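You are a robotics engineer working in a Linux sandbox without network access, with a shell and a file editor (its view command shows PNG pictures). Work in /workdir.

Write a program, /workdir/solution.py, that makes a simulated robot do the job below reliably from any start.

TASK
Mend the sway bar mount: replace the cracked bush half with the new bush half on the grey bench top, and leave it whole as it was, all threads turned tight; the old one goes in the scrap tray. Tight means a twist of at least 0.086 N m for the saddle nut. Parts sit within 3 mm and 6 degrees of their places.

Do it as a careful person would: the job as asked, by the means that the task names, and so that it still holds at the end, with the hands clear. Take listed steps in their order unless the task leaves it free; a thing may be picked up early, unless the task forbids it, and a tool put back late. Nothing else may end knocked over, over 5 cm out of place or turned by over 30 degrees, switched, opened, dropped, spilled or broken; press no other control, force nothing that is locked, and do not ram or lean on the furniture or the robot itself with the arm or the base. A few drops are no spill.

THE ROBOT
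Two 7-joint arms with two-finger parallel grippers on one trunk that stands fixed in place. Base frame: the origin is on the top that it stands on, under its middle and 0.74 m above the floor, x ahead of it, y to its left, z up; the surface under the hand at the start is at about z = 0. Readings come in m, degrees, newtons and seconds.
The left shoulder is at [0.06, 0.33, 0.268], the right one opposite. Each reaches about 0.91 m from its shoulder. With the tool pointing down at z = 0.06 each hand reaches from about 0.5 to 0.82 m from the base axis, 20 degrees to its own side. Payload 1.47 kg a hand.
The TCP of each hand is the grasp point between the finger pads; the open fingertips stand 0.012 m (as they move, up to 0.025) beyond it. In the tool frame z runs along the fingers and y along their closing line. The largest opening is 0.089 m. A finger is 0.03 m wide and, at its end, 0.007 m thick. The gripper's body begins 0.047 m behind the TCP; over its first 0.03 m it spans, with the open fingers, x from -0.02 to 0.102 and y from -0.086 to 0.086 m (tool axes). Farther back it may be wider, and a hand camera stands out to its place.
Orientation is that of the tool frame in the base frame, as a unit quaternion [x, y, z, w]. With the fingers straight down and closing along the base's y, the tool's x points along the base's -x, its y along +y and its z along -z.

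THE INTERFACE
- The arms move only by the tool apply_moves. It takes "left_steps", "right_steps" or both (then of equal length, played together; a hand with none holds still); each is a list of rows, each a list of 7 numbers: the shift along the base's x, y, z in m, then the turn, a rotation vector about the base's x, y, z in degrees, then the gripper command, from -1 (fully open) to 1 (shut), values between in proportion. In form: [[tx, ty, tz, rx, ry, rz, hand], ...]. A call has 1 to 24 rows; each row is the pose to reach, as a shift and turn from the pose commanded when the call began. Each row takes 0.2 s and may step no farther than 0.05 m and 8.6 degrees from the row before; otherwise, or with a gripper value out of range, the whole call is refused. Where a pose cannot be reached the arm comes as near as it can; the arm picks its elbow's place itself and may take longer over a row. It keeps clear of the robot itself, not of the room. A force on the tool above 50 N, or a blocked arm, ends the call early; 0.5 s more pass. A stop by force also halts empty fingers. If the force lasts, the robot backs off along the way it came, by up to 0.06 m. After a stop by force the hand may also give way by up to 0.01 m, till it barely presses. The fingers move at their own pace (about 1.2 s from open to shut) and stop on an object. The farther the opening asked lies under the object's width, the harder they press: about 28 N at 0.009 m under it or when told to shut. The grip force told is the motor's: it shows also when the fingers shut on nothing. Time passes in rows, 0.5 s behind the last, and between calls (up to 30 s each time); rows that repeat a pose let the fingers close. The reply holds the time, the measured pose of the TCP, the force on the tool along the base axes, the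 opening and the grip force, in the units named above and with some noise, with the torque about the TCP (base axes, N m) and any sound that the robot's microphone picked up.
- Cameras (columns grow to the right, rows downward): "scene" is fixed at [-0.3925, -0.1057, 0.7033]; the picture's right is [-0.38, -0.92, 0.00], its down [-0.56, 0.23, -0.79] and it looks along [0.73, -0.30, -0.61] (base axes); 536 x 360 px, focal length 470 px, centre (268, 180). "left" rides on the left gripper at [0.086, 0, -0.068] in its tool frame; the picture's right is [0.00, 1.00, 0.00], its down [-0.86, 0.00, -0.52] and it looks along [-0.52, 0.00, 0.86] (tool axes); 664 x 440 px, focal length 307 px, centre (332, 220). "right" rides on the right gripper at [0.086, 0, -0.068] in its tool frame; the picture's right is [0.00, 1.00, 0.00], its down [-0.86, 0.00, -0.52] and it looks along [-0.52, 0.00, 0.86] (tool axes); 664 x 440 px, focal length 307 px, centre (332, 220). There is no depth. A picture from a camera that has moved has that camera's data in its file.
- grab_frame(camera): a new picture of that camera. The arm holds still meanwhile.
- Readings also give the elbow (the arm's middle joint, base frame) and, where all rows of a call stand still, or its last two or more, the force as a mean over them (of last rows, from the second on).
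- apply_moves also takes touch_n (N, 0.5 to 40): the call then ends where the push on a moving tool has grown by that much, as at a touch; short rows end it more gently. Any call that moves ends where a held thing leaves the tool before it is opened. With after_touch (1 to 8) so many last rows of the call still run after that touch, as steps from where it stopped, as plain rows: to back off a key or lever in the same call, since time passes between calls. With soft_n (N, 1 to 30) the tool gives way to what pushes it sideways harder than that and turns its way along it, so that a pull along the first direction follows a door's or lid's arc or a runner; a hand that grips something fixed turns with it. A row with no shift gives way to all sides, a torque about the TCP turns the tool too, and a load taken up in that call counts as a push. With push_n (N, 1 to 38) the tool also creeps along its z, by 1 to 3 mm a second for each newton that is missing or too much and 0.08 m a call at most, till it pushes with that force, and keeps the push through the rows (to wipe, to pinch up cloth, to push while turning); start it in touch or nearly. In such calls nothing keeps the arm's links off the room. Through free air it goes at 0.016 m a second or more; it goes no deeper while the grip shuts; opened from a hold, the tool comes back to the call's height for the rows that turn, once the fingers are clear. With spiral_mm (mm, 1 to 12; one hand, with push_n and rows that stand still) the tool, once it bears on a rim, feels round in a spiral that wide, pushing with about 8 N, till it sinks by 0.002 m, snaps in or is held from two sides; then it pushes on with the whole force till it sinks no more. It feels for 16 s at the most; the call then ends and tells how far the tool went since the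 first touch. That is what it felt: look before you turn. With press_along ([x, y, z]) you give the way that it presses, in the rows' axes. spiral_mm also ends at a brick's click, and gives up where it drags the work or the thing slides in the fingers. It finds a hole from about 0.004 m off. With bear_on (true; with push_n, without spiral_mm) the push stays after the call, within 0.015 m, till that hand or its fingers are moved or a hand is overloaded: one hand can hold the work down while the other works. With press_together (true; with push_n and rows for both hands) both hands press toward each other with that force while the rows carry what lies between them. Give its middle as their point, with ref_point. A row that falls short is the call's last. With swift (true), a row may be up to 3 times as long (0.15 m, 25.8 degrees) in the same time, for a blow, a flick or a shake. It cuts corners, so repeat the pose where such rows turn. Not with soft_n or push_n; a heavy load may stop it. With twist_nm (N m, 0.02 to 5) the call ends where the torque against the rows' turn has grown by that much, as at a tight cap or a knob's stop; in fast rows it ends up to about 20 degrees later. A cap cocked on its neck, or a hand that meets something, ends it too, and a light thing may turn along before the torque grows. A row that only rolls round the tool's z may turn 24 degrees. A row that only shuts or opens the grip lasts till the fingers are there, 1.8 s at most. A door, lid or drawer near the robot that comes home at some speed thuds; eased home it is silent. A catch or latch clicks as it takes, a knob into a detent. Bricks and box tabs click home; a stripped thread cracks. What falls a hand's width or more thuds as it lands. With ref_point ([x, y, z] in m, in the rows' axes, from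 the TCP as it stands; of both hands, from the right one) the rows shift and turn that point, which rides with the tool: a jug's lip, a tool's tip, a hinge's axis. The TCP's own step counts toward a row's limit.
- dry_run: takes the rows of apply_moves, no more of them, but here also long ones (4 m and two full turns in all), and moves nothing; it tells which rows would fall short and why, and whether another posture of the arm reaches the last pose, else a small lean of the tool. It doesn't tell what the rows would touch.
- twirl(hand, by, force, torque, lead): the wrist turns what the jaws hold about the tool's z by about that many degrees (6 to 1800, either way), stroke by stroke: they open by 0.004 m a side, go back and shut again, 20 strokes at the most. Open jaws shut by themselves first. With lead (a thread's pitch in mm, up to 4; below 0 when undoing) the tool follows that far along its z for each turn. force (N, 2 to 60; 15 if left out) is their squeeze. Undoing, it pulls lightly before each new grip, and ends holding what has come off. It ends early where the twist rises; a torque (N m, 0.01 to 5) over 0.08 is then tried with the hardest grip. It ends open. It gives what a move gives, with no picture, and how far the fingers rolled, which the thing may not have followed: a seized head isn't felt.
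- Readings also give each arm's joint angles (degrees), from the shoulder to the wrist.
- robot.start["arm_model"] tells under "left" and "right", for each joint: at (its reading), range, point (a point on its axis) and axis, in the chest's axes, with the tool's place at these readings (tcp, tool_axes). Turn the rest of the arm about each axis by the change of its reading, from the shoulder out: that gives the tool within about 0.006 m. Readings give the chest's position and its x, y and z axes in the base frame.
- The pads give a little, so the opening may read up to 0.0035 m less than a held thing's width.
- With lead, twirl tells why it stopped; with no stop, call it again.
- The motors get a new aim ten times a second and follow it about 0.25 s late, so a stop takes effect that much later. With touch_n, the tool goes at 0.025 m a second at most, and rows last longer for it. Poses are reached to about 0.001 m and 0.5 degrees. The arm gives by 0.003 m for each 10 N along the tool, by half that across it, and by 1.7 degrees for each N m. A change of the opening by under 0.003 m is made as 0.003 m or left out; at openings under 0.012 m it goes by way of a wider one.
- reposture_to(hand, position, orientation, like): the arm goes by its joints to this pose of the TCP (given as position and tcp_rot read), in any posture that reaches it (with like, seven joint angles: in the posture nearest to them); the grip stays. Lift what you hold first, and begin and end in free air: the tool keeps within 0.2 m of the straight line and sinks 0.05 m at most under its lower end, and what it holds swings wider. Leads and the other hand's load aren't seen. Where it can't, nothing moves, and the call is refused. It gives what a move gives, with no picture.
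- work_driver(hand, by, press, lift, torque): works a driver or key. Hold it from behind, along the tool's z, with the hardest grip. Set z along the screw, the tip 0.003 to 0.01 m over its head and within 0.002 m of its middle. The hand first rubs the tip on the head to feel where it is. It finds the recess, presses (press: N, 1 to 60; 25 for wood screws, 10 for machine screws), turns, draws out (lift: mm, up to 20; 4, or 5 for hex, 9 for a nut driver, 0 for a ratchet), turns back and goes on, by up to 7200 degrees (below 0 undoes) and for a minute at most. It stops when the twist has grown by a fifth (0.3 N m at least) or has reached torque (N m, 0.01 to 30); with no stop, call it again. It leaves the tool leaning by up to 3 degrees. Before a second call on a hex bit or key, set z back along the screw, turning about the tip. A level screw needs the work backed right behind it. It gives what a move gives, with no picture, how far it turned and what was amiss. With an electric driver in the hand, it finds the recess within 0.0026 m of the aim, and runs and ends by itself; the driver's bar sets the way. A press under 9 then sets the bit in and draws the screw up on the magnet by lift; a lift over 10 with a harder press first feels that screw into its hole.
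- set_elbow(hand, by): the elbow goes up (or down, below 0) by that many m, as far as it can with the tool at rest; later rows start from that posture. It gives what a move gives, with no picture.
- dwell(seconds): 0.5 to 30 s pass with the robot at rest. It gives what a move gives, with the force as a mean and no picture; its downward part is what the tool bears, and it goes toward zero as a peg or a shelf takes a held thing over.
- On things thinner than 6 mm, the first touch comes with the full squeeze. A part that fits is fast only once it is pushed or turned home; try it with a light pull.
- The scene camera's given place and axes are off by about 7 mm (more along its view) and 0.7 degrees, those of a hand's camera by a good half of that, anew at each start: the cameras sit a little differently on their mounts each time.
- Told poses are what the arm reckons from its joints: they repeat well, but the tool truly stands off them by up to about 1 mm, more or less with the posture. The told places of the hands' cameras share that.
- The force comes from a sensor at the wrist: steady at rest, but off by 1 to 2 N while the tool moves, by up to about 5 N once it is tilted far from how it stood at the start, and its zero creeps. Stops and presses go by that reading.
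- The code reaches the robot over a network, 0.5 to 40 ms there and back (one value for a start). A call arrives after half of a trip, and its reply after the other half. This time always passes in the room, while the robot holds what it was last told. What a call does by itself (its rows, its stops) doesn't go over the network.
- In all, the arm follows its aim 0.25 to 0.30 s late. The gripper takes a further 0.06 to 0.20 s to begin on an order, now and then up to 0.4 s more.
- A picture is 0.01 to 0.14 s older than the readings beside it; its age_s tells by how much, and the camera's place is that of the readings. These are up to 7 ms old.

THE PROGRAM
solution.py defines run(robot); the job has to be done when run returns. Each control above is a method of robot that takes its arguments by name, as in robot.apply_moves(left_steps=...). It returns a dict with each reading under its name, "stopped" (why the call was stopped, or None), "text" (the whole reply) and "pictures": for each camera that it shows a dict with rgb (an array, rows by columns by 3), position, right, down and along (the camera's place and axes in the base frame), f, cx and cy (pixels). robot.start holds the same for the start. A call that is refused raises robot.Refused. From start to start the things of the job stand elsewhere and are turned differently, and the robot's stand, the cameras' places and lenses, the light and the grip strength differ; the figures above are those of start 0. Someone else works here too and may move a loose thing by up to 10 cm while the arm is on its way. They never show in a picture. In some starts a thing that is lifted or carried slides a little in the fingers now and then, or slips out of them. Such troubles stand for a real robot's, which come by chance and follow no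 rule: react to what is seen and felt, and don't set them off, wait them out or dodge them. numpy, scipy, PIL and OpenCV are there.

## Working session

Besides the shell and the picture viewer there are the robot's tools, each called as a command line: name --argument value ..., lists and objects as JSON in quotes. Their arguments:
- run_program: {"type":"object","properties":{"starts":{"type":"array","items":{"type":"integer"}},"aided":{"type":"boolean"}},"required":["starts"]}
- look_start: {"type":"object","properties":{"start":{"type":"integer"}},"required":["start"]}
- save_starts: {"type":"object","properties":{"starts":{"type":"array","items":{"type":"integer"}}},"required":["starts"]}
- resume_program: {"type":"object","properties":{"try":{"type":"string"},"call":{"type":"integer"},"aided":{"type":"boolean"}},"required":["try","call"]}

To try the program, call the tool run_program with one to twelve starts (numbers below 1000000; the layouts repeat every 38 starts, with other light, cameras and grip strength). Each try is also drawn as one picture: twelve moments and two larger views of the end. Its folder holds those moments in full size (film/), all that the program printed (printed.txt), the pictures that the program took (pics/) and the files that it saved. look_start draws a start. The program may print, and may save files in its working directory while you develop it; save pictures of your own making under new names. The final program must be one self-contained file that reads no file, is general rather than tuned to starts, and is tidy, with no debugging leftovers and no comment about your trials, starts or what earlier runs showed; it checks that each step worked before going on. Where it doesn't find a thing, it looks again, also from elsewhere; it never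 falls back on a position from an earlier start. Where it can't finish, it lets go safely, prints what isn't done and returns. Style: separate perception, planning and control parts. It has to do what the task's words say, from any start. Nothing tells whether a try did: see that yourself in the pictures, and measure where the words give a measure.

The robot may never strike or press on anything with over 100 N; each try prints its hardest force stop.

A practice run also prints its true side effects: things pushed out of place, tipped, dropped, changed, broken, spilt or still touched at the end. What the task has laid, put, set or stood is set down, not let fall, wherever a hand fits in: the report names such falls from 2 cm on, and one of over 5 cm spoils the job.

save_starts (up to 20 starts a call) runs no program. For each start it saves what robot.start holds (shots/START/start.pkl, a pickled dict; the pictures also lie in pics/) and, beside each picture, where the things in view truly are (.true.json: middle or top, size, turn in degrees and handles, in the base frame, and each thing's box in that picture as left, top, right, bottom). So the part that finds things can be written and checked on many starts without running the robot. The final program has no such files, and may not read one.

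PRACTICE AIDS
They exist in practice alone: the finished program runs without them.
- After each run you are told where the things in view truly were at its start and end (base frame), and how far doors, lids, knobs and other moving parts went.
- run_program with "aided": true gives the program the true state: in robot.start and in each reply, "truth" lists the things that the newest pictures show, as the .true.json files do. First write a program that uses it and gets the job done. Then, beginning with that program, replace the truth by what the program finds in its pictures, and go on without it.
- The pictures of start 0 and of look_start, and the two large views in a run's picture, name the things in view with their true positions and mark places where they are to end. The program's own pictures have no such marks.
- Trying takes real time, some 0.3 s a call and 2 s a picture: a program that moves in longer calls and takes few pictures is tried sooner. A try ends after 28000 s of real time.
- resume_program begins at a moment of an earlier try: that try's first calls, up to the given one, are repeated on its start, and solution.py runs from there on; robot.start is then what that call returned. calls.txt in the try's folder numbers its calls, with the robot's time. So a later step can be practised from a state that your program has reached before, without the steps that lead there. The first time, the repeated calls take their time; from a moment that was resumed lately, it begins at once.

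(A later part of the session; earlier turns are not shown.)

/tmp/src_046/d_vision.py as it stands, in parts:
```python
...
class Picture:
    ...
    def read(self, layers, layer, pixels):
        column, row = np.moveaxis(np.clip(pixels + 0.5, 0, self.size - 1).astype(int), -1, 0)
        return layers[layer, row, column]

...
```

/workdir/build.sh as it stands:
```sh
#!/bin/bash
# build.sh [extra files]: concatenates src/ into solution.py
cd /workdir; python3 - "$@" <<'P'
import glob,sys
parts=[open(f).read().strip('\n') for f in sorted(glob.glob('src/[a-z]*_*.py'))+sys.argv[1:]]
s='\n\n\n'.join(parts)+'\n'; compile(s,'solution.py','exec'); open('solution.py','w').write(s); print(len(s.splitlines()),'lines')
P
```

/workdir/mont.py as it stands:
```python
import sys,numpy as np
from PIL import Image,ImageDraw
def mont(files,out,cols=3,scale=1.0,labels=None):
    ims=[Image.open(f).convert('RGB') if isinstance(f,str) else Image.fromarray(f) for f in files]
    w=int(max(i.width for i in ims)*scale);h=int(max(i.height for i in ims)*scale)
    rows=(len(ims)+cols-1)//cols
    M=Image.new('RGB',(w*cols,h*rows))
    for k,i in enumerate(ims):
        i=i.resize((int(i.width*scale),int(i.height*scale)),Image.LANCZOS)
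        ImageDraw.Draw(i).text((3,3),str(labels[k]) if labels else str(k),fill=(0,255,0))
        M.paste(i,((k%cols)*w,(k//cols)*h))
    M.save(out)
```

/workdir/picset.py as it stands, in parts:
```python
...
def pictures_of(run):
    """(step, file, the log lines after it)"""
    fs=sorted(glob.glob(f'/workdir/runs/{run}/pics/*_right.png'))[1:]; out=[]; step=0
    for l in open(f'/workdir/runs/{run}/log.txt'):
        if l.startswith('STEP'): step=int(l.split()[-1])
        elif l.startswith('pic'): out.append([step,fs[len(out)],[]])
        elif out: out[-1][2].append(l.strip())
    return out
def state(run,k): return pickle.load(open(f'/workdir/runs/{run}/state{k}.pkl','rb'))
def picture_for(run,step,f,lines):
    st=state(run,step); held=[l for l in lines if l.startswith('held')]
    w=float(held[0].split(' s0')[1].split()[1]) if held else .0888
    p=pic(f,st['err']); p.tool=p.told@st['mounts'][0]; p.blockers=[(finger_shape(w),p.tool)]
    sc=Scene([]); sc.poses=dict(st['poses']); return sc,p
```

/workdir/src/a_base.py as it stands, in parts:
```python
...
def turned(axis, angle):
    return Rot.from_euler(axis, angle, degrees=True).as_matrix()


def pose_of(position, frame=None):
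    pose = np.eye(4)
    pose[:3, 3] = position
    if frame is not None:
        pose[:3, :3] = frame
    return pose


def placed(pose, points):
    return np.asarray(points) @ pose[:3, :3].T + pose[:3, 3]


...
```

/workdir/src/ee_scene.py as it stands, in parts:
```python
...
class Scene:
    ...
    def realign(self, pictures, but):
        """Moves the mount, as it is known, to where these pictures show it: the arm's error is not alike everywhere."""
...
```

```bash
cd /workdir && cat src/g_arm.py src/h_hand.py
```

```text
# ---------------------------------------------------------------------------- control: one arm

class Posture(NamedTuple):
    joints: list  # the joints' angles for a hand straight ahead
    yaw: float    # the hand's easiest yaw off its bearing
    roll: float   # the last joint's angle at that yaw


POSTURES = {
    'plain': Posture([0, -25, 0, 100, 0, 80, 0], 0, 0),
    'elbow right': Posture([93, -35, -68, 128, 145, -71, -116], -60, -70),
    'elbow left': Posture([-93, -35, 68, 128, -145, -71, 116], 60, 70),
}


class Arm:
    """Moves one arm through tool poses and keeps its readings."""

    def __init__(self, robot, side):
        self.robot, self.side = robot, side
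        self.mirror = 1 if side == 'right' else -1
        self.reply = robot.start
        shoulder = np.add(robot.start['arm_model'][side]['point'][0], robot.start['chest position'])
        self.column = at_height(shoulder, 0)
        self.posture = 'plain'
        self.aim = self.pose
        self.asked = FULL_OPENING
        self.camera_mounts = []

    def reading(self, name):
        return self.reply[f'{self.side}_{name}']

    @property
    def pose(self):
        return pose_of(self.reading('position'), Rot.from_quat(self.reading('tcp_rot')).as_matrix())

    @property
    def force(self):
        return np.array(self.reply.get(f'{self.side}_mean force', self.reading('force')))

    @property
    def twist(self):
        return self.reading('wrist_torque')[2]

    @property
    def opening(self):
        return self.reading('opening')

    @property
    def wound(self):
        """How far the hand is rolled from its easiest yaw, unwrapped by the last joint."""
        guess = POSTURES[self.posture].roll - self.reading('joint angles')[6]
        return guess + wrap(self.strain(self.aim) - guess)

    def strain_of(self, yaw, azimuth):
        """How far a yaw of the hand is from the easiest one at an azimuth, counted as for the right arm."""
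        return wrap(self.mirror * (yaw - azimuth) - POSTURES[self.posture].yaw)

    def strain(self, pose):
        return self.strain_of(tool_yaw(pose), bearing(pose[:3, 3] - self.column))

    def shoulder_turn(self, azimuth):
        return POSTURES[self.posture].joints[0] + self.mirror * azimuth

    def postures_for(self, points):
        """The postures, the likeliest first, for work at these points. Close in, the elbow has to be aside."""
        offset = min((at_height(point - self.column, 0) for point in points), key=np.linalg.norm)
        aside = ['elbow right', 'elbow left'][::-1 if self.mirror * bearing(offset) > 65 else 1]
        return [aside[0], 'plain', aside[1]] if np.linalg.norm(offset) < 0.3 else ['plain'] + aside

    def rows(self, poses, openings=None):
        rows, last = [], np.zeros(3)
        for pose, opening in zip(poses, openings or [self.asked] * len(poses)):
            turn = turn_between(self.aim, pose)
            last = min(turn, turn - 360 * unit(turn), key=lambda way: np.linalg.norm(way - last))
            grip = np.clip(1 - 2 * opening / FULL_OPENING, -1, 1)
            rows.append([float(value) for value in (*(pose[:3, 3] - self.aim[:3, 3]), *last, grip)])
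        return rows

    def can_follow(self, poses):
        try:
            reply = self.robot.dry_run(**{f'{self.side}_steps': self.rows(thinned([self.aim] + list(poses)))})
        except self.robot.Refused:
            return False
        return 'fall short' not in reply['text']

    def play(self, poses, openings=None, **options):
        """One call, one row for each pose. Tells how it ended."""
        self.reply = self.robot.apply_moves(**{f'{self.side}_steps': self.rows(poses, openings)}, **options)
        self.asked = openings[-1] if openings else self.asked
        stopped = self.reply['stopped']
        if stopped:
            signs = {'left the tool': 'lost', 'as much as was asked': 'touch', 'torque grew': 'twist'}
            outcome = next((word for sign, word in signs.items() if sign in stopped), 'blocked')
        else:
            outcome = 'short' if any('out of reach' in key for key in self.reply) else 'done'
        self.aim = poses[-1] if outcome == 'done' else self.pose
        return outcome

    def follow(self, poses, step=0.03, **options):
        """Goes through these poses in rows of this length at most."""
        rows = filled([self.aim] + list(poses), step, 8.0)
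        for first in range(0, len(rows), 20):
            outcome = self.play(rows[first:first + 20], **options)
            if outcome != 'done':
                return outcome
        return 'done'

    def open_to(self, opening):
        return self.play([self.aim], [opening])

    def change_posture(self, posture, point):
        """Goes to a point in a posture, with the hand at its easiest yaw, if there is a way."""
        azimuth = bearing(point - self.column)
        like = np.add(POSTURES[posture].joints, [self.mirror * azimuth, 0, 0, 0, 0, 0, 0])
        frame = Rot.from_matrix(pointing_down(azimuth + self.mirror * POSTURES[posture].yaw))
        with suppress(self.robot.Refused):
            self.reply = self.robot.reposture_to(hand=self.side, position=point.tolist(),
                                                 orientation=frame.as_quat().tolist(), like=like.tolist())
            self.aim = self.pose
            joints = self.reading('joint angles')
            self.posture = 'plain' if joints[5] > 0 else 'elbow right' if joints[1] * joints[2] > 0 else 'elbow left'

    def picture(self, camera_error=None, shot=None):
        """A picture of the hand's camera, with the tool's pose at that moment."""
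        shot = shot or self.robot.grab_frame(camera=self.side)['pictures'][self.side]
        picture = Picture(shot, camera_error)
        self.camera_mounts.append(np.linalg.inv(picture.told) @ self.pose)
        first = self.camera_mounts[0]
        picture.tool = picture.told @ nudged(first, np.mean([difference(first, m) for m in self.camera_mounts], 0))
        picture.blockers = [(finger_shape(self.opening), picture.tool)]
        return picture
# ---------------------------------------------------------------------------- control: handling parts

HARDEST_PULL = 38.0  # N
SEARCH_VIEWS = [  # the hand's height and strain, and how far around to look
    (0.2, 0, 0.13), (0.2, 70, 0.13), (0.2, -70, 0.16), (0.27, 0, 0.22), (0.34, 50, 0.35), (0.34, -50, 0.45)]


class Hand:
    """The working arm's skills: looking, taking, carrying and setting down."""

    def __init__(self, arm, scene):
        self.arm, self.scene = arm, scene
        self.planner = Planner(arm, scene)
        self.hold = self.first_hold = None
        self.missing = None
        self.gape = FULL_OPENING

    def look(self):
        return self.arm.picture(self.scene.camera_error)

    def expect(self, outcome, *wanted):
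        if outcome == 'lost' and self.hold and not self.fits(self.hold):
            self.scene.poses[self.hold.name] = self.arm.pose @ self.hold.pose
            self.missing, self.hold = self.hold.name, None
            raise Mishap(f'the {self.missing} left the fingers')
        if outcome not in (wanted or ['done']):
            raise Mishap(f'a move ended as {outcome}')
        return outcome

    def travel(self, route, step=0.045):
        self.expect(self.arm.follow(thinned([self.arm.aim] + route), step))

    def go_to(self, goal):
        """Brings the empty hand to a pose, or as far above it as the things there ask for."""
        self.arm.asked = FULL_OPENING
        route = self.planner.route_to(goal)
        if route:
            self.travel(route)
        return bool(route)

    def view_over(self, point, z, strain=0.0, lean=0.0):
        yaw = bearing(point - self.arm.column) + self.arm.mirror * (POSTURES[self.arm.posture].yaw + strain)
        return pose_of(at_height(point, z), pointing_down(yaw) @ turned('y', lean))

    def take_posture(self, posture):
        """Changes the arm's posture high up and to the side, where nothing is in the way."""
        point = at_height(self.arm.column + 0.32 * heading(-30 * self.arm.mirror), 0.38)
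        if self.arm.posture != posture and self.go_to(self.view_over(point, 0.38)):
            for stage in (posture, 'plain', posture):
                if self.arm.posture != posture:
                    self.arm.change_posture(stage, point)
                    note('posture', stage, self.arm.posture, self.arm.reading('joint angles'))

    def withdraw(self):
        self.travel(self.planner.free_routes(self.arm.aim)[0][:1], 0.015)

    def locate(self, name):
        """Sees where a thing is: from here if it can, else from above and from farther off."""
        picture = self.look()
        if not self.scene.check(name, [picture]):
            self.search(name, [picture])

    def search(self, name, pictures=()):
        centre = self.scene.middle(name)
        for z, strain, extent in SEARCH_VIEWS:
            if self.go_to(self.view_over(centre, z, strain)):
                pictures = [*pictures[-2:], self.look()]
                if len(pictures) > 1 and self.scene.search(name, pictures, extent):
                    return
        raise Trouble(f'the {name} is nowhere to be seen')

    def two_views(self, point):
        """Pictures of a place from two sides."""
        self.arm.asked = FULL_OPENING
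        first = float(np.clip(self.arm.wound, -65, 65))
        pictures = []
        for strain in (first, first - math.copysign(75, first)):
            if self.go_to(self.view_over(point, 0.12, strain)):
                pictures.append(self.look())
        return pictures

    def measure(self, name):
        """Sees just how a thing sits in the mount."""
        pictures = self.two_views(self.scene.middle(name))
        if len(pictures) < 2 or not self.scene.measure(name, pictures):
            self.locate(name)

    def reach_for(self, name, choose):
        """Grips a part, seen afresh from above, as a planning function chooses. Tells whether there is a way."""
        for _ in range(4):
            self.arm.asked = FULL_OPENING
            plan = choose()
            if not plan:
                return False
            _, hold, route = plan
            self.travel(route)
            before = self.scene.poses[name]
            self.locate(name)
            shift, turn = misfit(KINDS[name], self.scene.poses[name], before)
            if shift < 0.005 and turn < 6 and np.linalg.norm(difference(self.arm.aim, route[-1])) < 0.01:
                self.close_on(hold.tool_for(nearest_twin(KINDS[name], self.scene.poses[name], before)), hold)
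                return True
        raise Mishap(f'the {name} is never where it was')

    def close_on(self, tool, hold):
        upward = unit(UP - tool[:3, 1] * tool[2, 1])
        above = pose_of(tool[:3, 3] + upward * (self.arm.aim[2, 3] - tool[2, 3]), tool[:3, :3])
        self.arm.asked = self.gape = hold.gape
        self.expect(self.arm.play(filled([self.arm.aim, above], 0.02, 8.0) + [above] * 4))
        self.expect(self.arm.follow([tool], 0.004, touch_n=6), 'done', 'touch')
        if self.arm.aim[2, 3] - tool[2, 3] > 0.003:
            raise Mishap(f'the fingers met something on their way to the {hold.name}')
        self.arm.open_to(0)
        note('grip', hold.name, self.arm.opening, self.arm.reading('finger_force'), self.arm.force, self.arm.wound, 1000 * difference(tool, self.arm.pose)[:3])
        if not self.fits(hold):
            raise Mishap(f'the fingers did not close on the {hold.name} as they should')
        part = tool @ hold.pose
        part[:3, 3] += tool[:3, 1] * (tool[:3, 1] @ (self.arm.pose - tool)[:3, 3])
        self.hold = self.first_hold = hold._replace(
            pose=np.linalg.inv(pose_of(self.arm.pose[:3, 3], tool[:3, :3])) @ part,
            squash=KINDS[hold.name].squash if self.arm.opening < 0.85 * hold.grip.width else 1.0)

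    def fits(self, hold):
        """Whether the fingers stand as they should on this part."""
        return hold.grip.width * KINDS[hold.name].squash - 0.004 < self.arm.opening < 1.12 * hold.grip.width

    def held_shape(self):
        shape, grip = KINDS[self.hold.name].shape, self.hold.grip
        if self.hold.squash == 1:
            return shape
        return shape.squashed(grip.axis, min(self.arm.opening / grip.width, self.hold.squash + 0.03))

    def has_slid(self, picture):
        """Whether the part shows deeper or shallower in the fingers than it was gripped."""
        slack = np.array([0.01, 0.001, 0.01, 0.03, 0.2, 0.03])
        seen = refine(self.held_shape(), picture.tool @ self.hold.pose, [picture], [], slack, picture.tool[:3, :3], 4.0)
        slide = (np.linalg.inv(picture.tool) @ seen.pose - self.first_hold.pose)[2, 3]
        note('slide', 1000 * slide)
        return abs(slide) > 0.0016

    def see_hold(self):
        """Sees how the part lies in the fingers. Gives the picture."""
        if not self.fits(self.hold):
            self.expect('lost')
        hold, picture = self.hold, self.look()
        seen = find_held(self.held_shape(), picture.tool @ hold.pose, picture, self.scene.bodies(hold.name))
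        note('held', hold.name, seen, self.arm.opening, 1000 * difference(hold.pose, np.linalg.inv(picture.tool) @ seen.pose))
        if seen.score > SURE - 0.1:
            self.hold = hold._replace(pose=np.linalg.inv(picture.tool) @ seen.pose)
        self.scene.poses[hold.name] = picture.tool @ self.hold.pose
        return picture

    def carry(self, places_for):
        """Carries the held part to above one of its places. Gives the part's pose there, or None if there is no way."""
        plan = self.planner.delivery(self.hold, places_for(self.hold), self.arm.aim, self.arm.wound)
        if not plan:
            return None
        place, route = plan
        self.lift_to(route[0])
        self.travel(route, 0.02)
        return place @ self.hold.pose

    def lift_to(self, tool):
        """Raises the held part. One that does not come is left where it is."""
        start = self.arm.aim
        if self.expect(self.arm.follow([tool], 0.005, touch_n=HARDEST_PULL), 'done', 'touch', 'blocked') != 'done':
            name = self.hold.name
            self.arm.follow([start], 0.004, touch_n=HARDEST_PULL)
            self.let_go(self.scene.poses[name])
            raise Mishap(f'the {name} is stuck')

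    def feel_down(self, tool, beyond, touch=4.0):
        """Lowers the hand onto a pose, and a little beyond, till it touches. Gives how far above the pose it is."""
        above = raised(tool, max(self.arm.aim[2, 3] - tool[2, 3], 0))
        if np.linalg.norm(difference(self.arm.aim, above) * [1, 1, 1, 0.05, 0.05, 0.05]) > 3e-4:
            self.expect(self.arm.play(filled([self.arm.aim, above], 0.01, 4.0) + [above]))
        outcome = self.expect(self.arm.follow([raised(tool, -beyond)], 0.002, touch_n=touch), 'done', 'touch')
        note('down', outcome, 1000 * difference(tool, self.arm.pose)[:3], self.arm.force)
        return self.arm.pose[2, 3] - tool[2, 3]

    def lower(self, goal, early=0.002):
        """Lowers the held part toward a pose till it bears on something. Gives how far above that pose it is.

        A touch that comes earlier than expected may be a false one, and is tried once more.
        """
        tool = self.hold.tool_for(goal)
        gap = self.feel_down(tool, 0.012)
        if gap > early:
            gap = self.feel_down(tool, 0.012, 6.0)
        if gap < -0.011:
            raise Mishap(f'the {self.hold.name} meets nothing')
        return gap

    def let_go(self, pose):
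        """Opens the fingers on a part that rests at about this pose, and gets clear."""
        self.scene.poses[self.hold.name] = pose
        self.hold = None
        self.arm.open_to(self.gape)
        self.withdraw()

    def set_aside(self):
        """Lays the held part on a free spot of the bench."""
        goal = self.carry(self.planner.on_bench)
        if goal is None:
            raise Trouble(f'there is no place to lay the {self.hold.name}')
        name = self.hold.name
        self.see_hold()
        if self.lower(goal) > 0.008:
            raise Mishap('something lies on that spot')
        self.let_go(goal)
        if max(goal[2, :3] @ (rest @ twin)[2] for rest in KINDS[name].rests for twin in KINDS[name].twins) > 0.999:
            self.locate(name)
        else:
            self.search(name)

    def take(self, name, places_for):
        """Takes a part so that it can go to one of its places, if need be by way of the bench or another posture."""
        for rank in (None, 0, 0, 0, 1, 0, 0, 2, 0, 0):
            if self.hold:
                return
            if rank is not None:
                self.take_posture(self.arm.postures_for([self.scene.middle(name), self.scene.middle('stand')])[rank])
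            if self.reach_for(name, lambda: self.planner.transfer(name, places_for)):
                return
            if rank is not None and self.reach_for(name, lambda: self.planner.transfer(name, self.planner.on_bench)):
                self.set_aside()
        before = self.scene.middle(name)
        self.search(name)
        if np.linalg.norm(self.scene.middle(name) - before) > 0.01:
            raise Mishap(f'the {name} is not where it was')
        raise Trouble(f'the {name} is out of reach')

    def bring(self, name, places_for):
        """Brings a part to above one of its places. Gives its pose there."""
        self.take(name, places_for)
        goal = self.carry(places_for)
        if goal is None:
            self.set_aside()
            raise Mishap(f'the {name} needs another grip')
        return goal

    def bring_to_seat(self, name):
        """Brings a part to above its seat. Gives its seated pose in the mount's frame."""
        goal = self.bring(name, self.planner.on_seat)
        return nearest_twin(KINDS[name], SEATS[name], np.linalg.inv(self.scene.poses['stand']) @ goal)

    def aim_at_seat(self, fit):
        """Where the held part has to go to take a pose in the mount, as a fresh picture of both gives it.

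        A half that has slid in its shallow grip cannot be aimed well enough, and is laid down for a new grip.
        """
        name, picture = self.hold.name, self.see_hold()
        if self.hold.grip is BY_THE_RIMS and self.has_slid(picture):
            self.set_aside()
            raise Mishap(f'the {name} has slid in the fingers')
        self.scene.realign([picture], name)
        self.scene.poses[name] = picture.tool @ self.hold.pose
        return self.scene.poses['stand'] @ fit

    def recover(self):
        """After a mishap: gets clear, keeps what is still held, and looks for what has fallen."""
        if self.hold and self.fits(self.hold):
            start = self.arm.aim
            self.lift_to(self.planner.laden_routes(start, self.arm.wound, start, self.hold)[0][0])
        else:
            self.hold = None
            self.arm.open_to(max(self.gape, self.arm.asked))
            self.withdraw()
            name, self.missing = self.missing, None
            if name:
                self.search(name)

    def stand_down(self):
        """Lays down what is held, on a free spot or else on what is under it, and gets clear."""
        failures = Mishap, Trouble, self.arm.robot.Refused
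        with suppress(*failures):
            if self.hold:
                self.set_aside()
        with suppress(*failures):
            if self.hold:
                self.arm.follow([pose_of(at_height(self.arm.aim[:3, 3], 0.025), self.arm.aim[:3, :3])], 0.003, touch_n=4)
            self.hold = None
            self.recover()
```

```bash
cd /workdir && cat src/e_fit.py; cat devnote.py; cat re1.py picset.py; ls; ls runs 2>/dev/null | tail -8
```

```text
# ---------------------------------------------------------------------------- perception: poses

SURE = 0.55  # the least score of a true sighting
CLEAR = 0.7  # the share of a thing's edges that show when there is no doubt about its pose
LYING = np.array([0.01, 0.01, 2e-4, 0.002, 0.002, 0.2])  # how far a pose may shift and turn in a fit
ROLLING = np.array([0.01, 0.01, 2e-4, 0.002, 0.1, 0.2])
LOOSE = np.array([0.01, 0.01, 0.01, 0.2, 0.2, 0.2])


class Sighting(NamedTuple):
    pose: np.ndarray
    edges: float           # the share of its edges that show where they should
    colour: float          # the share of its faces that have their colour
    count: int             # how many edge points were in view
    firmness: np.ndarray   # how well shifts and turns are fixed: the inverse of their covariance

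    @property
    def score(self):
        return (self.edges + 0.5 * self.colour) / 1.5 * min(1.0, self.count / 60)


NOTHING = Sighting(np.eye(4), 0.0, 0.0, 0, np.zeros((6, 6)))


def best_of(sightings):
    return max(sightings, key=lambda sighting: sighting.score, default=NOTHING)


def best_possible(shape, sightings, others):
    """The best of the sightings that put the thing neither inside another nor in the bench."""
    def is_possible(seen):
        points = placed(seen.pose, shape.faces[:, 0] - 0.002 * shape.faces[:, 1])
        inside = [other.holds(placed(np.linalg.inv(pose), points)) for other, pose in others]
        return np.any(inside + [points[:, 2] < -0.001], axis=0).mean() < 0.04
    return best_of(filter(is_possible, sightings))


def difference(first, second):
    """The shift and turn (radians) from one pose to another, as nudged takes them."""
    return np.concatenate([second[:3, 3] - first[:3, 3], np.radians(turn_between(first, second))])


def agreement(shape, pose, pictures, others, shifts, tolerance, most=200):
    """For each shift of the pose: how well edges and colours agree, and how many edge points show."""
    edges, colours = [], []
    for picture in pictures:
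        points, ways = picture.outline(shape, pose, others)
        if len(points) < 5:
            continue
        skip = 1 + len(points) // most
        pixels = max(1.3, tolerance * picture.focal / np.linalg.norm(points.mean(0) - picture.eye))
        normals = picture.across(points[::skip], ways[::skip])[1]
        gaps = picture.edge_gaps(picture.project(points[::skip] + shifts[:, None]), normals)
        edges.append((np.exp(-0.5 * (gaps / pixels) ** 2).sum(1) * skip, gaps.shape[1] * skip))
        points, layers = picture.surface(shape, pose, others)
        skip = 1 + len(points) // most
        hits = picture.read(picture.colours, layers[::skip], picture.project(points[::skip] + shifts[:, None]))
        colours.append((hits.sum(1) * skip, hits.shape[1] * skip))
    count, coloured = (sum(n for _, n in pairs) for pairs in (edges, colours))
    edge = sum((hit for hit, _ in edges), np.zeros(len(shifts))) / max(count, 1)
    return edge, sum(hit for hit, _ in colours) / coloured if coloured else edge, count


def refine(shape, pose, pictures, others, slack, axes=UPRIGHT, reach=6.0):
    """Draws a pose onto the pictures' edges. Slack is how far it may shift and turn along the given axes."""
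    both = np.kron(np.eye(2), axes)
    first, prior = pose, both @ np.diag(slack ** -2.0) @ both.T
    for pixels in np.geomspace(reach, 2.0, 4):
        outlines = [(picture, *picture.outline(shape, pose, others)) for picture in pictures]
        start = pose
        for _ in range(5):
            firmness, drive = np.zeros((6, 6)), -prior @ difference(first, pose)
            since = pose @ np.linalg.inv(start)
            for picture, points, ways in outlines:
                if len(points):
                    points = placed(since, points)
                    offsets, pulls, weights = picture.match(points, ways @ since[:3, :3].T, pixels)
                    rows = np.hstack([pulls, np.cross(points - pose[:3, 3], pulls)])
                    firmness += rows.T @ (rows * weights[:, None]) * 0.5
                    drive += rows.T @ (weights * offsets) * 0.5
            step = np.linalg.solve(firmness + prior, drive)
            pose = nudged(pose, step)
            if np.linalg.norm(step[:3]) + shape.radius * np.linalg.norm(step[3:]) < 1e-4:
                break
    edges, colour, count = agreement(shape, pose, pictures, others, np.zeros((1, 3)), 0.0, 1000)
    return Sighting(pose, edges[0], colour[0], count, firmness)


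def lattice(extents, step, axes=UPRIGHT):
    """Shifts along the axes, up to these extents either way."""
    runs = [np.arange(-round(extent / step), round(extent / step) + 1) * step for extent in extents]
    return np.stack(np.meshgrid(*runs), -1).reshape(-1, 3) @ axes.T


def rank(shape, guesses, pictures, others, shifts, step):
    """The guessed poses, each moved by its best shift, the best first."""
    ranked = []
    for guess in guesses:
        edges, colour, count = agreement(shape, guess, pictures, others, shifts, 0.7 * step)
        scores = (edges + 0.5 * colour) * min(1.0, count / 60)
        ranked.append((scores.max(), pose_of(guess[:3, 3] + shifts[scores.argmax()], guess[:3, :3])))
    return [pose for _, pose in sorted(ranked, key=lambda entry: -entry[0])]


def search(shape, guesses, pictures, others, shifts, step, slack, axes=UPRIGHT, tries=4):
    """The best sighting near any of the guessed poses."""
    ranked = rank(shape, guesses, pictures, others, shifts, step)
    scale = max(picture.focal / np.linalg.norm(ranked[0][:3, 3] - picture.eye) for picture in pictures)
    reach = float(np.clip(1.2 * step * scale, 3.0, 10.0))
    return best_of(refine(shape, pose, pictures, others, slack, axes, reach) for pose in ranked[:tries])


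def swung(shape, pose, axis, angles):
    """The pose turned about the thing's middle by each of these angles."""
    middle = placed(pose, shape.middle)
    turns = [Rot.from_rotvec(np.radians(angle) * axis).as_matrix() for angle in angles]
    return [pose_of(middle + turn @ (pose[:3, 3] - middle), turn @ pose[:3, :3]) for turn in turns]


def search_step(shape):
    return float(np.clip(shape.radius / 14, 0.0012, 0.006))


def find_near(kind, guess, pictures, others, slack=LYING, extent=0.006):
    """The thing where it is expected, give or take a little."""
    step = search_step(kind.shape)
    angles = range(-30, 30, 10) if kind is NUT else (0, -5, 5)
    guesses = swung(kind.shape, guess, UP, angles)
    axes = turned('z', bearing(guess[:, 0]))
    return search(kind.shape, guesses, pictures, others, lattice((extent, extent, 0), step), step, slack, axes, 2)


def find_in_space(shape, guess, pictures, others):
    """The thing about where it is expected, with its height and lean, from views of two sides."""
    step = search_step(shape)
    return search(shape, [guess], pictures, others, lattice([2.5 * step] * 3, step), step, LOOSE)


def find_askew(shape, guesses, pictures, others):
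    """The thing near one of these poses, however it leans there, from views of two sides."""
    for angle, spacing, count in ((30, 3.0, 4), (15, 2.0, 2), (7, 1.0, 2)):
        step = spacing * search_step(shape)
        turns = lattice([angle] * 3, angle)
        guesses = [swung(shape, guess, unit(turn), [np.linalg.norm(turn)])[0] for guess in guesses for turn in turns]
        guesses = rank(shape, guesses, pictures, others, lattice([count * step] * 3, step), step)[:4]
    return search(shape, guesses, pictures, others, np.zeros((1, 3)), step, LOOSE)


def find_on_stud(seat, pictures, others):
    """A nut at any height on its stud."""
    guesses = swung(NUT.shape, seat, UP, range(-30, 30, 10))
    shifts = lattice((0.001, 0.001, 0.005), 0.001) + 0.004 * UP
    slack = np.array([6e-4, 6e-4, 0.004, 0.002, 0.002, 0.2])
    rough = search(NUT.shape, guesses, pictures, others, shifts, 0.001, slack, tries=2).pose
    centred = pose_of(at_height(seat[:3, 3], rough[2, 3]), rough[:3, :3])
    return refine(NUT.shape, centred, pictures, others, slack, reach=4.0)


def find_held(shape, guess, picture, others):
    """The thing between the fingers, where it may have slid and swivelled.

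    One picture does not tell a small thing's depth and tilt, so those are left as they are thought to be.
    """
    axes, step = picture.tool[:3, :3], search_step(shape)
    firm = search(shape, [guess], [picture], others, lattice((0.003, 0, 0), step, axes), step,
                  np.array([0.002, 5e-4, 2e-4, 0.01, 0.01, 0.02]), axes)
    if shape.radius < 0.02:
        angles, extents, slack = (0, -15, 15, -30, 30), (0.012, 0, 0), [0.003, 5e-4, 2e-4, 0.01, 0.01, 0.02]
    else:
        angles, extents, slack = range(-35, 36, 5), (0.012, 0, 0.012), [0.006, 5e-4, 0.004, 0.02, 0.2, 0.02]
    slid = search(shape, swung(shape, guess, axes[:, 1], angles), [picture], others, lattice(extents, step, axes),
                  step, np.array(slack), axes, 3)
    return slid if slid.score > firm.score + (0.12 if shape.radius < 0.02 else 0.06) else firm


def covered(picture, bodies):
    """The pixels that these bodies or the fingers may fill."""
    mask = np.zeros(picture.rgb.shape[:2], np.uint8)
    outlines = [(shape.corners, pose) for shape, pose in bodies]
    outlines += [(prism.corners(), pose) for shape, pose in picture.blockers for prism in shape.prisms]
    for corners, pose in outlines:
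        points = placed(pose, corners)
        ahead = (points - picture.eye) @ picture.pose[:3, 2] > 0.01
        if ahead.sum() > 2:
            cv2.fillConvexPoly(mask, cv2.convexHull(picture.project(points[ahead]).astype(np.int32)), 1)
    return cv2.dilate(mask, np.ones((5, 5), np.uint8)) > 0


def likely_places(kind, pictures, masks, centre, extent, count):
    """Places on the bench where the thing's colour, or for a grey thing edges, gather."""
    cell = 0.003
    grid = lattice((extent, extent, 0), cell) + at_height(centre, np.ptp(kind.shape.corners[:, 2]) * 0.6)
    side = round(math.sqrt(len(grid)))
    total, views = np.zeros(len(grid)), np.zeros(len(grid))
    for picture in pictures:
        if kind.colour:
            evidence = picture.colours[COLOURS.index(kind.colour)]
        else:
            plain = cv2.dilate(picture.colours[1:5].max(0), np.ones((5, 5), np.uint8)) < 0.7
            evidence = cv2.dilate(picture.edges.astype(np.float32), np.ones((3, 3), np.uint8)) * plain
        pixels = picture.project(grid)
        seen = ((pixels > 0) & (pixels < picture.size - 1)).all(1)
        seen &= ~picture.read(covered(picture, masks)[None], 0, pixels)
        total += seen * picture.read(evidence[None], 0, pixels)
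        views += seen
    density = (total / np.maximum(views, 1)).reshape(side, side)
    width = min(kind.shape.radius, 0.06) / cell
    density = ndimage.gaussian_filter(density, 0.4 * width) - ndimage.gaussian_filter(density, 1.2 * width)
    peaks = np.flatnonzero((density == ndimage.maximum_filter(density, 5)) & (density > 0.03))
    return [at_height(grid[k], 0) for k in peaks[np.argsort(-density.flat[peaks])][:count]]


def find_lying(kind, pictures, others, places):
    """Sightings of the thing, turned any way, near each of these places on a level surface."""
    shape, step = kind.shape, 1.3 * search_step(kind.shape)
    shifts = lattice((0.4 * shape.radius + 0.004, 0.4 * shape.radius + 0.004, 0), step)
    sightings = []
    for place in places:
        near = [picture for picture in pictures if picture.shows(place[None] + 0.02 * UP)[0]]
        guesses = []
        for rest in kind.rests:
            period = 360 // sum(abs((rest @ twin @ rest.T)[2, 2] - 1) < 1e-3 for twin in kind.twins)
            guesses += [shape.resting(place, turned('z', yaw) @ rest) for yaw in range(0, period, 12)]
        if near:
            sightings.append(search(shape, guesses, near, others, shifts, step, LYING))
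    return sightings


def find_leaflet(pictures, mount, others):
    """The leaflet stands beyond the mount and faces it, roughly."""
    shape = KINDS['leaflet'].shape
    guesses = [mount @ pose_of((x, y, 0), turned('z', yaw))
               for x in (-0.24, -0.08, 0.08, 0.24) for y in (0.22, 0.38) for yaw in range(-32, 33, 4)]
    shifts = lattice((0.084, 0.084, 0), 0.012, mount[:3, :3])
    return search(shape, guesses, pictures, others, shifts, 0.012, LYING * [3, 3, 10, 3, 3, 1], tries=6)


def find_fingers(picture):
    """The open fingers, which tell how the camera sits on the hand. Gives the picture as it was used, too."""
    picture = copy.copy(picture)
    picture.blockers = []
    shifts = lattice((0.016, 0.016, 0.024), 0.002, picture.pose[:3, :3])
    rough = rank(FINGER_ENDS, [picture.tool], [picture], [], shifts, 0.002)[0]
    return picture, refine(FINGER_ENDS, rough, [picture], [], np.repeat([0.01, 0.015], 3))


def calibrate(finger_views, mount_views, mount, camera_error):
    """The mount's pose and the hand camera's error that best explain (picture, sighting) pairs."""
    spreads = np.array([0.02, 0.02, 1e-4, 0.005, 0.005, 0.2] + [0.005] * 3 + [0.008] * 3)
    wobble = np.diag(np.array([3e-4] * 3 + [0.002] * 3) ** 2)
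    views = finger_views + mount_views
    roots = [np.linalg.cholesky(np.linalg.inv(np.linalg.inv(seen.firmness + np.eye(6)) + wobble)).T
             for _, seen in views]
    level = levelled(mount)

    def unpack(values):
        return nudged(level, values[:6] * spreads[:6]), nudged(np.eye(4), values[6:] * spreads[6:])

    def errors(values):
        pose, error = unpack(values)
        truths = [picture.tool for picture, _ in finger_views] + [pose] * len(mount_views)
        return np.concatenate([values] + [
            root @ difference(seen.pose, picture.pose @ np.linalg.inv(picture.told @ error) @ truth)
            for (picture, seen), root, truth in zip(views, roots, truths)])

    first = np.concatenate([np.zeros(6), difference(np.eye(4), camera_error)]) / spreads
    return unpack(least_squares(errors, first, loss='soft_l1', f_scale=3.0).x)
import time as _time
_LOG=open('log.txt','w'); _T0=_time.time()
def note(*items):
    out=[]
    if items[0]=='STEP':
        import pickle; job,index=items[-2:]; items=items[:-2]+(index,)
        pickle.dump(dict(poses=job.scene.poses,err=job.scene.camera_error,posture=job.arm.posture,mounts=job.arm.camera_mounts,aim=job.arm.aim,asked=job.arm.asked,clock=job.arm.reply['clock']),open(f'state{index}.pkl','wb'))
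    for i in items:
        if isinstance(i,Sighting): i='%s y%.1f t%.1f e%.2f c%.2f n%d s%.2f'%(i.pose[:3,3].round(4),bearing(i.pose[:,0]),math.degrees(math.acos(np.clip(i.pose[2,2],-1,1))),i.edges,i.colour,i.count,i.score)
        elif isinstance(i,np.ndarray): i=i.round(4 if np.abs(i).max()<.6 else 1).tolist()
        elif isinstance(i,float): i=round(i,4)
        out.append(str(i))
    print(' '.join(out),file=_LOG,flush=True)
    if items[0] in ('MISHAP',): print(' '.join(out))
_play=Arm.play
def _logged(self,*a,**k):
    o=_play(self,*a,**k)
    if o not in ('done','touch','twist'): note('!!',o,self.reply['stopped'],[v for key,v in self.reply.items() if 'reach' in key])
    for key in self.reply:
        if 'sound' in key or 'heard' in key: note('sound',self.reply[key])
    return o
Arm.play=_logged
_can=Arm.can_follow
def _canlog(self,poses):
    poses=list(poses); box=[]; robot=self.robot
    class Spy:
        Refused=robot.Refused
        def dry_run(s,**k):
            try: r=robot.dry_run(**k)
            except robot.Refused as e: box.append('REFUSED '+str(e)); raise
            box.append(r['text']); return r
    self.robot=Spy()
    try: ok=_can(self,poses)
    finally: self.robot=robot
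    if not ok: note('no:',poses[-1][:3,3],round(self.strain(poses[-1])),box[0][:260].replace('\n',' '))
    return ok
Arm.can_follow=_canlog
_pic=Arm.picture
def _piclog(self,*a,**k):
    p=_pic(self,*a,**k); note('pic t=%.1f real=%.0f'%(self.reply['clock'],_time.time()-_T0)); return p
Arm.picture=_piclog
exec(open('/workdir/dev.py').read()); np.set_printoptions(suppress=True,linewidth=200,precision=1)
run=sys.argv[1]
def pictures_of(run):
    """(step, index, file, the log lines after it)"""
    fs=sorted(glob.glob(f'/workdir/runs/{run}/pics/*_right.png'))[1:]; out=[]; step=0
    for l in open(f'/workdir/runs/{run}/log.txt'):
        if l.startswith('STEP'): step=int(l.split()[-1])
        elif l.startswith('pic'): out.append([step,fs[len(out)],[]])
        elif out: out[-1][2].append(l.strip())
    return out
st=pickle.load(open(f'runs/{run}/state14.pkl','rb')); base=pickle.load(open(f'runs/{run}/state3.pkl','rb'))['poses']['stand']
tool_of=lambda p:p.told@st['mounts'][0]
for step,f,lines in pictures_of(run):
    sl=[l for l in lines if l.startswith('stand')]
    if not sl or step<3: continue
    names={3:FITTED,4:[n for n in FITTED if n!='first nut'],5:FITTED[:5],6:FITTED[:4],7:FITTED[:3],8:FITTED[:2],9:['stand'],10:['stand'],11:['stand'],12:['stand'],13:['stand','clamp'],14:['stand','clamp','first nut'],15:['stand','clamp']+NUTS}[step]
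    occ={9:['new half'],10:['new half','bar'],11:['new half','bar','upper half']}.get(step,['new half','bar','upper half'] if step>11 else [])
    held=[l for l in lines if l.startswith('held')]
    w=float(held[0].split(' s0')[1].split()[1]) if held else .0888
    p=pic(f,st['err']); p.blockers=[(finger_shape(w),tool_of(p))]
    A=Assembly([(KINDS[n].shape,SEATS[n]) for n in names]); others=[(KINDS[n].shape,base@SEATS[n]) for n in occ]
    seen=search(A,[base],[p],others,lattice((.003,.003,.002),.001),.001,np.array([.003,.003,.002,.008,.008,.008]),tries=1)
    xy=np.array(sl[0].split('[')[1].split(']')[0].split(),float); yw=float(sl[0].split(' y')[1].split()[0]); used=pose_of(xy,turned('z',yw))
    loc=lambda P,x:1000*(placed(np.linalg.inv(base)@P,(x,0,.06))-(x,0,.06))
    print(step,f[-13:-10],'held' if held else '    ','eye',100*placed(np.linalg.inv(base),p.eye),'e%.2f'%seen.edges,'free',loc(seen.pose,0),1000*difference(base,seen.pose)[3:],'| used',loc(used,0),sl[0].split(' e')[1][:4])
exec(open('/workdir/dev.py').read()); np.set_printoptions(suppress=True,linewidth=200,precision=1)
def note(*a): pass
def pictures_of(run):
    """(step, file, the log lines after it)"""
    fs=sorted(glob.glob(f'/workdir/runs/{run}/pics/*_right.png'))[1:]; out=[]; step=0
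    for l in open(f'/workdir/runs/{run}/log.txt'):
        if l.startswith('STEP'): step=int(l.split()[-1])
        elif l.startswith('pic'): out.append([step,fs[len(out)],[]])
        elif out: out[-1][2].append(l.strip())
    return out
def state(run,k): return pickle.load(open(f'/workdir/runs/{run}/state{k}.pkl','rb'))
def picture_for(run,step,f,lines):
    st=state(run,step); held=[l for l in lines if l.startswith('held')]
    w=float(held[0].split(' s0')[1].split()[1]) if held else .0888
    p=pic(f,st['err']); p.tool=p.told@st['mounts'][0]; p.blockers=[(finger_shape(w),p.tool)]
    sc=Scene([]); sc.poses=dict(st['poses']); return sc,p
T.py
build.sh
cal1.py
cal2.py
cal3.py
cal4.py
cal5.py
cal6.py
cal7.py
crop.py
dev.py
devdrop.py
devmodels.py
devnote.py
devvis.py
dims.py
dims_fit.py
dropset.py
droptest.py
ed.py
err3.npy
exp1.py
exp_lib.py
exp_survey.py
expbar.py
fitdims.py
geo.py
heldset.py
kin.py
kt.py
lay.py
lg.sh
lg2.sh
lib0.py
mont.py
parksim.py
pics
picset.py
probe_head.py
re1.py
re2.py
resume.py
runs
shots
solution.py
src
start0
stateset.py
summ.py
t1.py
t2.py
t3.py
t4.py
t5.py
t6.py
t7.py
t8.py
truthio.py
046_start9
047_start14
047_start16
047_start4
047_start5
047_start7
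047_start8
x20
```

```bash
cd /workdir && ./build.sh devnote.py && cat dev.py | head -30 && cat > re3.py <<'E'
exec(open('/workdir/picset.py').read())
import time
run=sys.argv[1]; base=state(run,3)['poses']['stand']
for step,f,lines in pictures_of(run):
    sl=[l for l in lines if l.startswith('stand')]
    if not sl or step not in (3,4,5,13,14): continue
    sc,p=picture_for(run,step,f,lines)
    name={3:'first nut',4:'second nut',5:'clamp',13:'first nut',14:'second nut'}[step]
    out=[]
    def note(*a): out.append(a)
    t=time.time(); sc.realign([p],name); t=time.time()-t
    loc=lambda P,x:1000*(placed(np.linalg.inv(base)@P,(x,0,.06))-(x,0,.06))
    xy=np.array(sl[0].split('[')[1].split(']')[0].split(),float); yw=float(sl[0].split(' y')[1].split()[0]); used=pose_of(xy,turned('z',yw))
    print(step,f[-13:-10],'new',loc(sc.poses['stand'],0),'e%.2f'%out[0][1].edges,'| used',loc(used,0),sl[0].split(' e')[1][:4],'%.2fs'%t)
E
python3 re3.py 047_start7
```

```text
2216 lines
import glob,json,time,pickle,sys
for _f in sorted(glob.glob('/workdir/src/[a-z]*_*.py')): exec(compile(open(_f).read(),_f,'exec'))
from mont import mont
def shot(f):
    c=json.load(open(f.replace('.png','.json'))); c={k:np.array(v) for k,v in c.items()}; c['rgb']=cv2.imread(f)[...,::-1].copy(); return c
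CAM=pose_of([.0865,0,-.068],Rot.from_matrix(np.column_stack([[0,1,0],[-.857,0,-.515],[-.515,0,.857]])).as_matrix())
def pic(f,err=None,w=.0888):
    p=Picture(shot(f) if isinstance(f,str) else f,err)
    if abs(p.focal-306.6)<.2: p.blockers=[(finger_shape(w),p.told@np.linalg.inv(CAM))]
    return p
def overlay(pic,bodies,s=2,box=None,gamma=1.4):
    im=(255*(pic.rgb/255)**(1/gamma)).astype('u1'); im=cv2.resize(im,None,fx=s,fy=s,interpolation=cv2.INTER_CUBIC)
    allp=[]
    for i,(sh,po) in enumerate(bodies):
        p,w=pic.outline(sh,po,bodies[:i]+bodies[i+1:])
        uv=pic.project(p); allp.append(uv)
        for u,v in (uv+.5)*s-.5: cv2.circle(im,(int(round(u)),int(round(v))),1,[(0,255,0),(0,255,255),(255,0,255),(80,120,255),(255,255,255)][i%5],-1)
    if isinstance(box,str):
        a=np.vstack(allp); box=np.r_[np.maximum(a.min(0)-20,0),a.max(0)+20].astype(int)
    if box is not None: im=im[box[1]*s:box[3]*s,box[0]*s:box[2]*s]
    return im
def show(s):
    if s is None: return 'None'
    return '%s yaw %.1f tilt %.1f  e %.2f c %.2f n %d s %.2f'%(s.pose[:3,3].round(4),bearing(s.pose[:,0]),math.degrees(math.acos(np.clip(s.pose[2,2],-1,1))),s.edges,s.colour,s.count,s.score)
3 040 new [ 1.4 -0.2  0.2] e0.82 | used [ 1.2 -0.1  0. ] 0.81 0.04s
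4 084 new [-0.6  1.   0.2] e0.77 | used [-0.6  0.9  0.1] 0.77 0.06s
5 126 new [ 1.7  1.7 -0. ] e0.60 | used [1.6 1.6 0. ] 0.59 0.04s
13 361 new [ 2.8  1.2 -0. ] e0.71 | used [2.6 1.1 0. ] 0.72 0.04s
13 392 new [ 4.5  1.2 -0. ] e0.62 | used [4.4 1.1 0. ] 0.65 0.05s
14 404 new [0.  0.9 0.1] e0.71 | used [3.7 0.9 0. ] 0.53 0.05s
14 430 new [-0.9  0.9  0.1] e0.69 | used [3.4 1.  0. ] 0.52 0.05s
14 455 new [-0.7  1.   0.1] e0.70 | used [3.3 0.9 0. ] 0.52 0.05s
14 481 new [-0.2  1.   0.1] e0.70 | used [3.3 0.9 0. ] 0.49 0.05s
14 506 new [-0.1  0.7  0. ] e0.71 | used [3.2 0.6 0. ] 0.55 0.05s
14 531 new [-0.3  0.9  0. ] e0.69 | used [3.1 0.9 0. ] 0.53 0.06s
14 565 new [ 0.6  1.2 -0.1] e0.59 | used [3.1 0.9 0. ] 0.55 0.06s
14 570 new [ 1.4  1.3 -0.3] e0.63 | used [2.1 1.6 0. ] 0.65 0.06s
14 580 new [ 0.9  1.4 -0.4] e0.64 | used [ 1.2  1.5 -0.1] 0.68 0.06s
```

```bash
cd /workdir && sed -i 's/step not in (3,4,5,13,14)/step not in (3,4,5,6,9,11,12,13,14)/; s/name={3:/name={6:"upper half",9:"new half",11:"upper half",12:"clamp",3:/' re3.py && cat >> re3.py <<'E'
E
for s in 4 5 8 14 16; do echo == $s; python3 re3.py 047_start$s | awk '{print}' | python3 -c "
import sys,re,numpy as np
for l in sys.stdin:
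    a=[np.array(x.split(),float) for x in re.findall(r'\[(.*?)\]',l)]
    if np.abs(a[0]-a[1]).max()>0.6: print(l.strip())
"; done
```

```text
== 4
9 216 new [-0.4  0.   0.3] e0.70 | used [ 0.2 -0.  -0.1] 0.75 0.03s
11 264 new [-0.5  0.2  0.1] e0.68 | used [0.3 0.3 0. ] 0.73 0.03s
12 276 new [-0.6 -0.1  0.4] e0.61 | used [0.5 0.4 0. ] 0.65 0.04s
== 5
12 295 new [-0.2  0.4  0.1] e0.59 | used [ 0.2 -0.2  0.1] 0.70 0.04s
== 8
11 270 new [-0.7  0.1  0.2] e0.70 | used [-0.   0.1  0.1] 0.73 0.03s
12 293 new [ 1.2 -0.1  0.2] e0.58 | used [-0.2 -0.1  0. ] 0.69 0.03s
== 14
== 16
```

```bash
cd /workdir && grep -h -E "^(stroke (twist|done)|twists)" runs/047_start*/log.txt | cut -c1-220 | head -80
```

```text
stroke done 2.0 0.01 -0.02 [0.6, 0.5, -3.5]
stroke done 1.5 -0.01 0.01 [-0.8, -0.4, 3.3]
stroke twist 1.0 0.01 -0.18 [0.8, -1.4, -0.2]
twists [0.0, 0.0, 0.14, 0.19, 0.15, 0.22, 0.18]
stroke done 2.0 0.0 0.02 [-0.3, 3.6, -0.6]
stroke done 1.5 0.0 -0.01 [-1.5, 2.4, -0.3]
stroke twist 1.0 0.0 -0.09 [0.2, -0.5, -0.1]
twists [0.0, 0.0, 0.04, 0.12, 0.11, 0.19, 0.22]
stroke done 2.0 0.01 0.02 [3.0, 1.9, 0.1]
stroke done 1.5 0.01 0.02 [2.4, 0.9, 0.1]
stroke twist 1.0 0.02 -0.15 [0.8, -1.4, 0.0]
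twists [0.0, 0.0, 0.18, 0.16, 0.18, 0.19]
stroke done 2.0 0.02 0.03 [2.4, 2.4, -0.2]
stroke done 1.5 0.02 0.02 [1.6, 2.0, -0.1]
stroke twist 1.0 0.01 0.09 [-0.5, -0.9, 0.5]
twists [0.0, 0.0, 0.09, 0.16, 0.19, 0.19]
stroke done 2.0 0.01 0.02 [4.2, 0.4, 0.3]
stroke done 1.5 0.0 0.02 [5.0, 0.6, 0.6]
stroke twist 1.0 0.01 -0.14 [0.0, 0.7, 0.9]
twists [0.0, 0.0, 0.17, 0.13, 0.23, 0.28]
stroke done 2.0 0.01 0.03 [0.4, 3.9, 0.8]
stroke done 1.5 0.02 0.03 [-0.2, 3.1, 0.3]
stroke twist 1.0 0.02 -0.11 [1.0, 0.3, 0.2]
twists [0.0, 0.0, 0.07, 0.17, 0.03, 0.22, 0.19]
stroke done 2.0 0.01 0.02 [-3.5, 2.0, -0.1]
stroke done 1.5 0.0 0.02 [-3.9, 2.3, -0.2]
stroke twist 1.0 0.0 -0.09 [1.1, -0.8, 0.0]
twists [0.0, 0.0, 0.1, 0.13, 0.12, 0.27, 0.27]
stroke done 2.0 0.0 0.01 [-0.4, 3.2, 0.0]
stroke done 1.5 0.0 0.01 [0.0, 3.9, -0.1]
stroke twist 1.0 0.01 -0.09 [-0.3, -0.5, 0.7]
twists [0.0, 0.0, 0.01, 0.09, 0.18, 0.22]
stroke done 2.0 0.02 0.03 [-3.4, -0.2, 0.6]
stroke done 1.5 0.01 0.03 [-3.2, 0.6, -0.1]
stroke twist 1.0 0.01 -0.16 [0.0, 0.1, -0.1]
twists [0.0, 0.0, 0.17, 0.18, 0.2]
stroke done 2.0 0.0 0.05 [-10.0, 5.6, 2.0]
stroke done 1.5 -0.01 0.06 [-9.6, 5.7, 2.6]
stroke done 1.0 -0.01 0.04 [-10.4, 5.6, -0.3]
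stroke twist 0.5 0.01 0.1 [0.9, 0.4, -0.2]
twists [0.0, 0.0, 0.16, 0.15, 0.14, 0.19, 0.24]
stroke twist 0 -0.11 -0.12 [-0.2, 1.0, 0.2]
twists [0.0, 0.0, 0.31, 0.38]
stroke done 2.0 0.01 -0.02 [0.7, -1.8, 0.2]
stroke done 1.5 0.0 0.0 [0.6, -1.9, 0.3]
stroke twist 1.0 0.0 -0.15 [0.2, -0.5, 0.7]
twists [0.0, 0.0, 0.04, 0.2, 0.2]
stroke twist 0 0.02 -0.19 [-0.3, -0.2, 0.4]
twists [0.0, 0.0, 0.18, 0.18]
stroke done 2.0 0.01 -0.01 [0.8, -0.4, -0.2]
stroke done 1.5 0.01 -0.01 [0.4, -1.1, 0.1]
stroke done 1.0 0.02 -0.02 [1.1, -0.8, -0.1]
stroke twist 0.5 -0.01 -0.09 [0.1, -0.7, 0.4]
twists [0.0, 0.0, 0.12, 0.14, 0.09, 0.2, 0.16, 0.27, 0.16, 0.26, 0.26]
```

```bash
cd /workdir && grep -n -E "STEP|MISHAP|!!|grip|found" runs/047_start7/log.txt | cut -c1-230 | sed -n 1,90p
```

```text
1:STEP find the things 0.0 0
16:STEP make room 17.3 1
17:STEP measure the mount 17.3 2
35:STEP take the first nut off 46.5 3
39:grip first nut 0.0171 27.5 [0.29, -0.25, 0.04] -63.8309 [-0.191, 0.3919, -0.2001]
47:STEP take the second nut off 143.7 4
51:grip second nut 0.0171 27.6 [-0.39, 0.01, 0.08] -22.0607 [-0.0173, 0.408, 0.0645]
59:STEP take the clamp off 240.1 5
63:grip clamp 0.0692 27.8 [-0.0, 0.1, 0.8] 78.5878 [-0.1236, 0.0387, 0.0794]
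69:STEP take the upper half off 266.7 6
73:grip upper half 0.0581 27.0 [-0.06, 0.05, 0.13] 78.4734 [-0.0719, 0.1817, 0.0638]
79:STEP take the bar off 291.6 7
84:grip bar 0.0612 28.0 [-0.5, 0.0, 1.8] -16.765 [-0.7, 0.3, 0.9]
85:!! blocked stopped in row 13 (right hand): the arm was blocked (arm near the robot's body); the commanded pose is now the measured one []
86:MISHAP a move ended as blocked
87:!! blocked stopped in row 2 (right hand): the arm was blocked (arm near the robot's body); the commanded pose is now the measured one []
88:MISHAP a move ended as blocked
89:!! blocked stopped in row 1 (right hand): the arm was blocked (arm near the robot's body); the commanded pose is now the measured one []
90:MISHAP a move ended as blocked
91:!! blocked stopped in row 2 (right hand): the arm was blocked (arm near the robot's body); the commanded pose is now the measured one []
92:MISHAP a move ended as blocked
99:found bar [ 0.3006 -0.2125  0.023 ] y39.8 t0.0 e0.52 c0.96 n508 s0.66
101:found bar [ 0.2991 -0.211   0.0211] y39.7 t60.7 e0.64 c0.98 n724 s0.75
102:STEP lay the cracked half in the tray 330.8 8
106:grip cracked half 0.0441 28.2 [0.0, 0.07, -0.08] -11.7538 [-0.0747, -0.0423, -0.3516]
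113:STEP fit the new half 374.5 9
118:grip new half 0.041 24.7 [-0.2, 0.1, 1.6] -79.9921 [0.4, 0.1, 1.2]
139:STEP fit the bar 410.7 10
142:grip bar 0.0608 27.4 [-1.2, -1.7, 5.7] 74.9944 [0.1, 1.1, 1.9]
143:!! blocked stopped in row 3 (right hand): the arm was blocked (arm near the robot's body); the commanded pose is now the measured one []
144:MISHAP the bar is stuck
147:grip bar 0.0612 27.9 [-1.0, -1.2, 2.7] 74.7715 [-0.3, -0.1, 1.5]
159:grip bar 0.0608 27.8 [-0.6, -0.3, 2.4] -11.7271 [-0.6, 1.2, 1.5]
164:STEP fit the upper half 469.3 11
167:grip upper half 0.041 23.6 [-0.5, 0.2, 2.6] 33.1299 [-0.0, 1.1, 1.8]
176:STEP fit the clamp 495.6 12
179:grip clamp 0.0692 27.3 [-0.08, 0.08, -0.03] 21.832 [-0.4056, 0.4839, 0.2497]
188:STEP tighten the first nut 525.6 13
191:grip first nut 0.0171 28.2 [-0.08, 0.02, -0.22] -28.6992 [0.1207, -0.09, -0.3337]
215:STEP tighten the second nut 632.7 14
218:grip second nut 0.0171 28.4 [0.02, 0.31, -0.45] -22.2907 [0.3253, 0.0915, 0.2686]
229:MISHAP the second nut did not take the thread
232:grip second nut 0.0167 28.5 [0.1, 0.26, -0.4] 4.6472 [-0.0095, 0.1552, 0.0824]
243:MISHAP the second nut did not take the thread
246:grip second nut 0.0167 27.8 [0.19, 0.09, -0.26] 2.6113 [0.7, -0.2, 0.1]
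257:MISHAP the second nut did not take the thread
260:grip second nut 0.0171 27.8 [0.24, 0.21, -0.26] 0.8624 [0.3052, -0.3267, -0.5209]
271:MISHAP the second nut did not take the thread
274:grip second nut 0.0167 27.9 [0.35, 0.19, -0.22] 0.6604 [0.2, 0.4, -0.9]
285:MISHAP the second nut did not take the thread
288:grip second nut 0.0171 27.8 [0.39, 0.13, -0.36] 1.962 [-0.4047, -0.256, 0.0801]
313:MISHAP the second nut is not tight on its seat
317:grip second nut 0.0167 27.2 [0.26, 0.18, -0.15] 85.8642 [-0.7, -0.1, 0.0]
323:STEP check the mount 930.9 15
335:grip bar 0.0608 27.7 [-0.5, 0.0, 2.8] -11.3089 [-0.2, 0.2, 1.5]
343:grip bar 0.0608 27.6 [-0.0, -0.1, 2.5] -11.1997 [-0.0, -0.4, 1.0]
351:grip bar 0.0608 27.7 [-0.4, -0.0, 2.4] -11.1631 [0.1, -0.4, 1.1]
```

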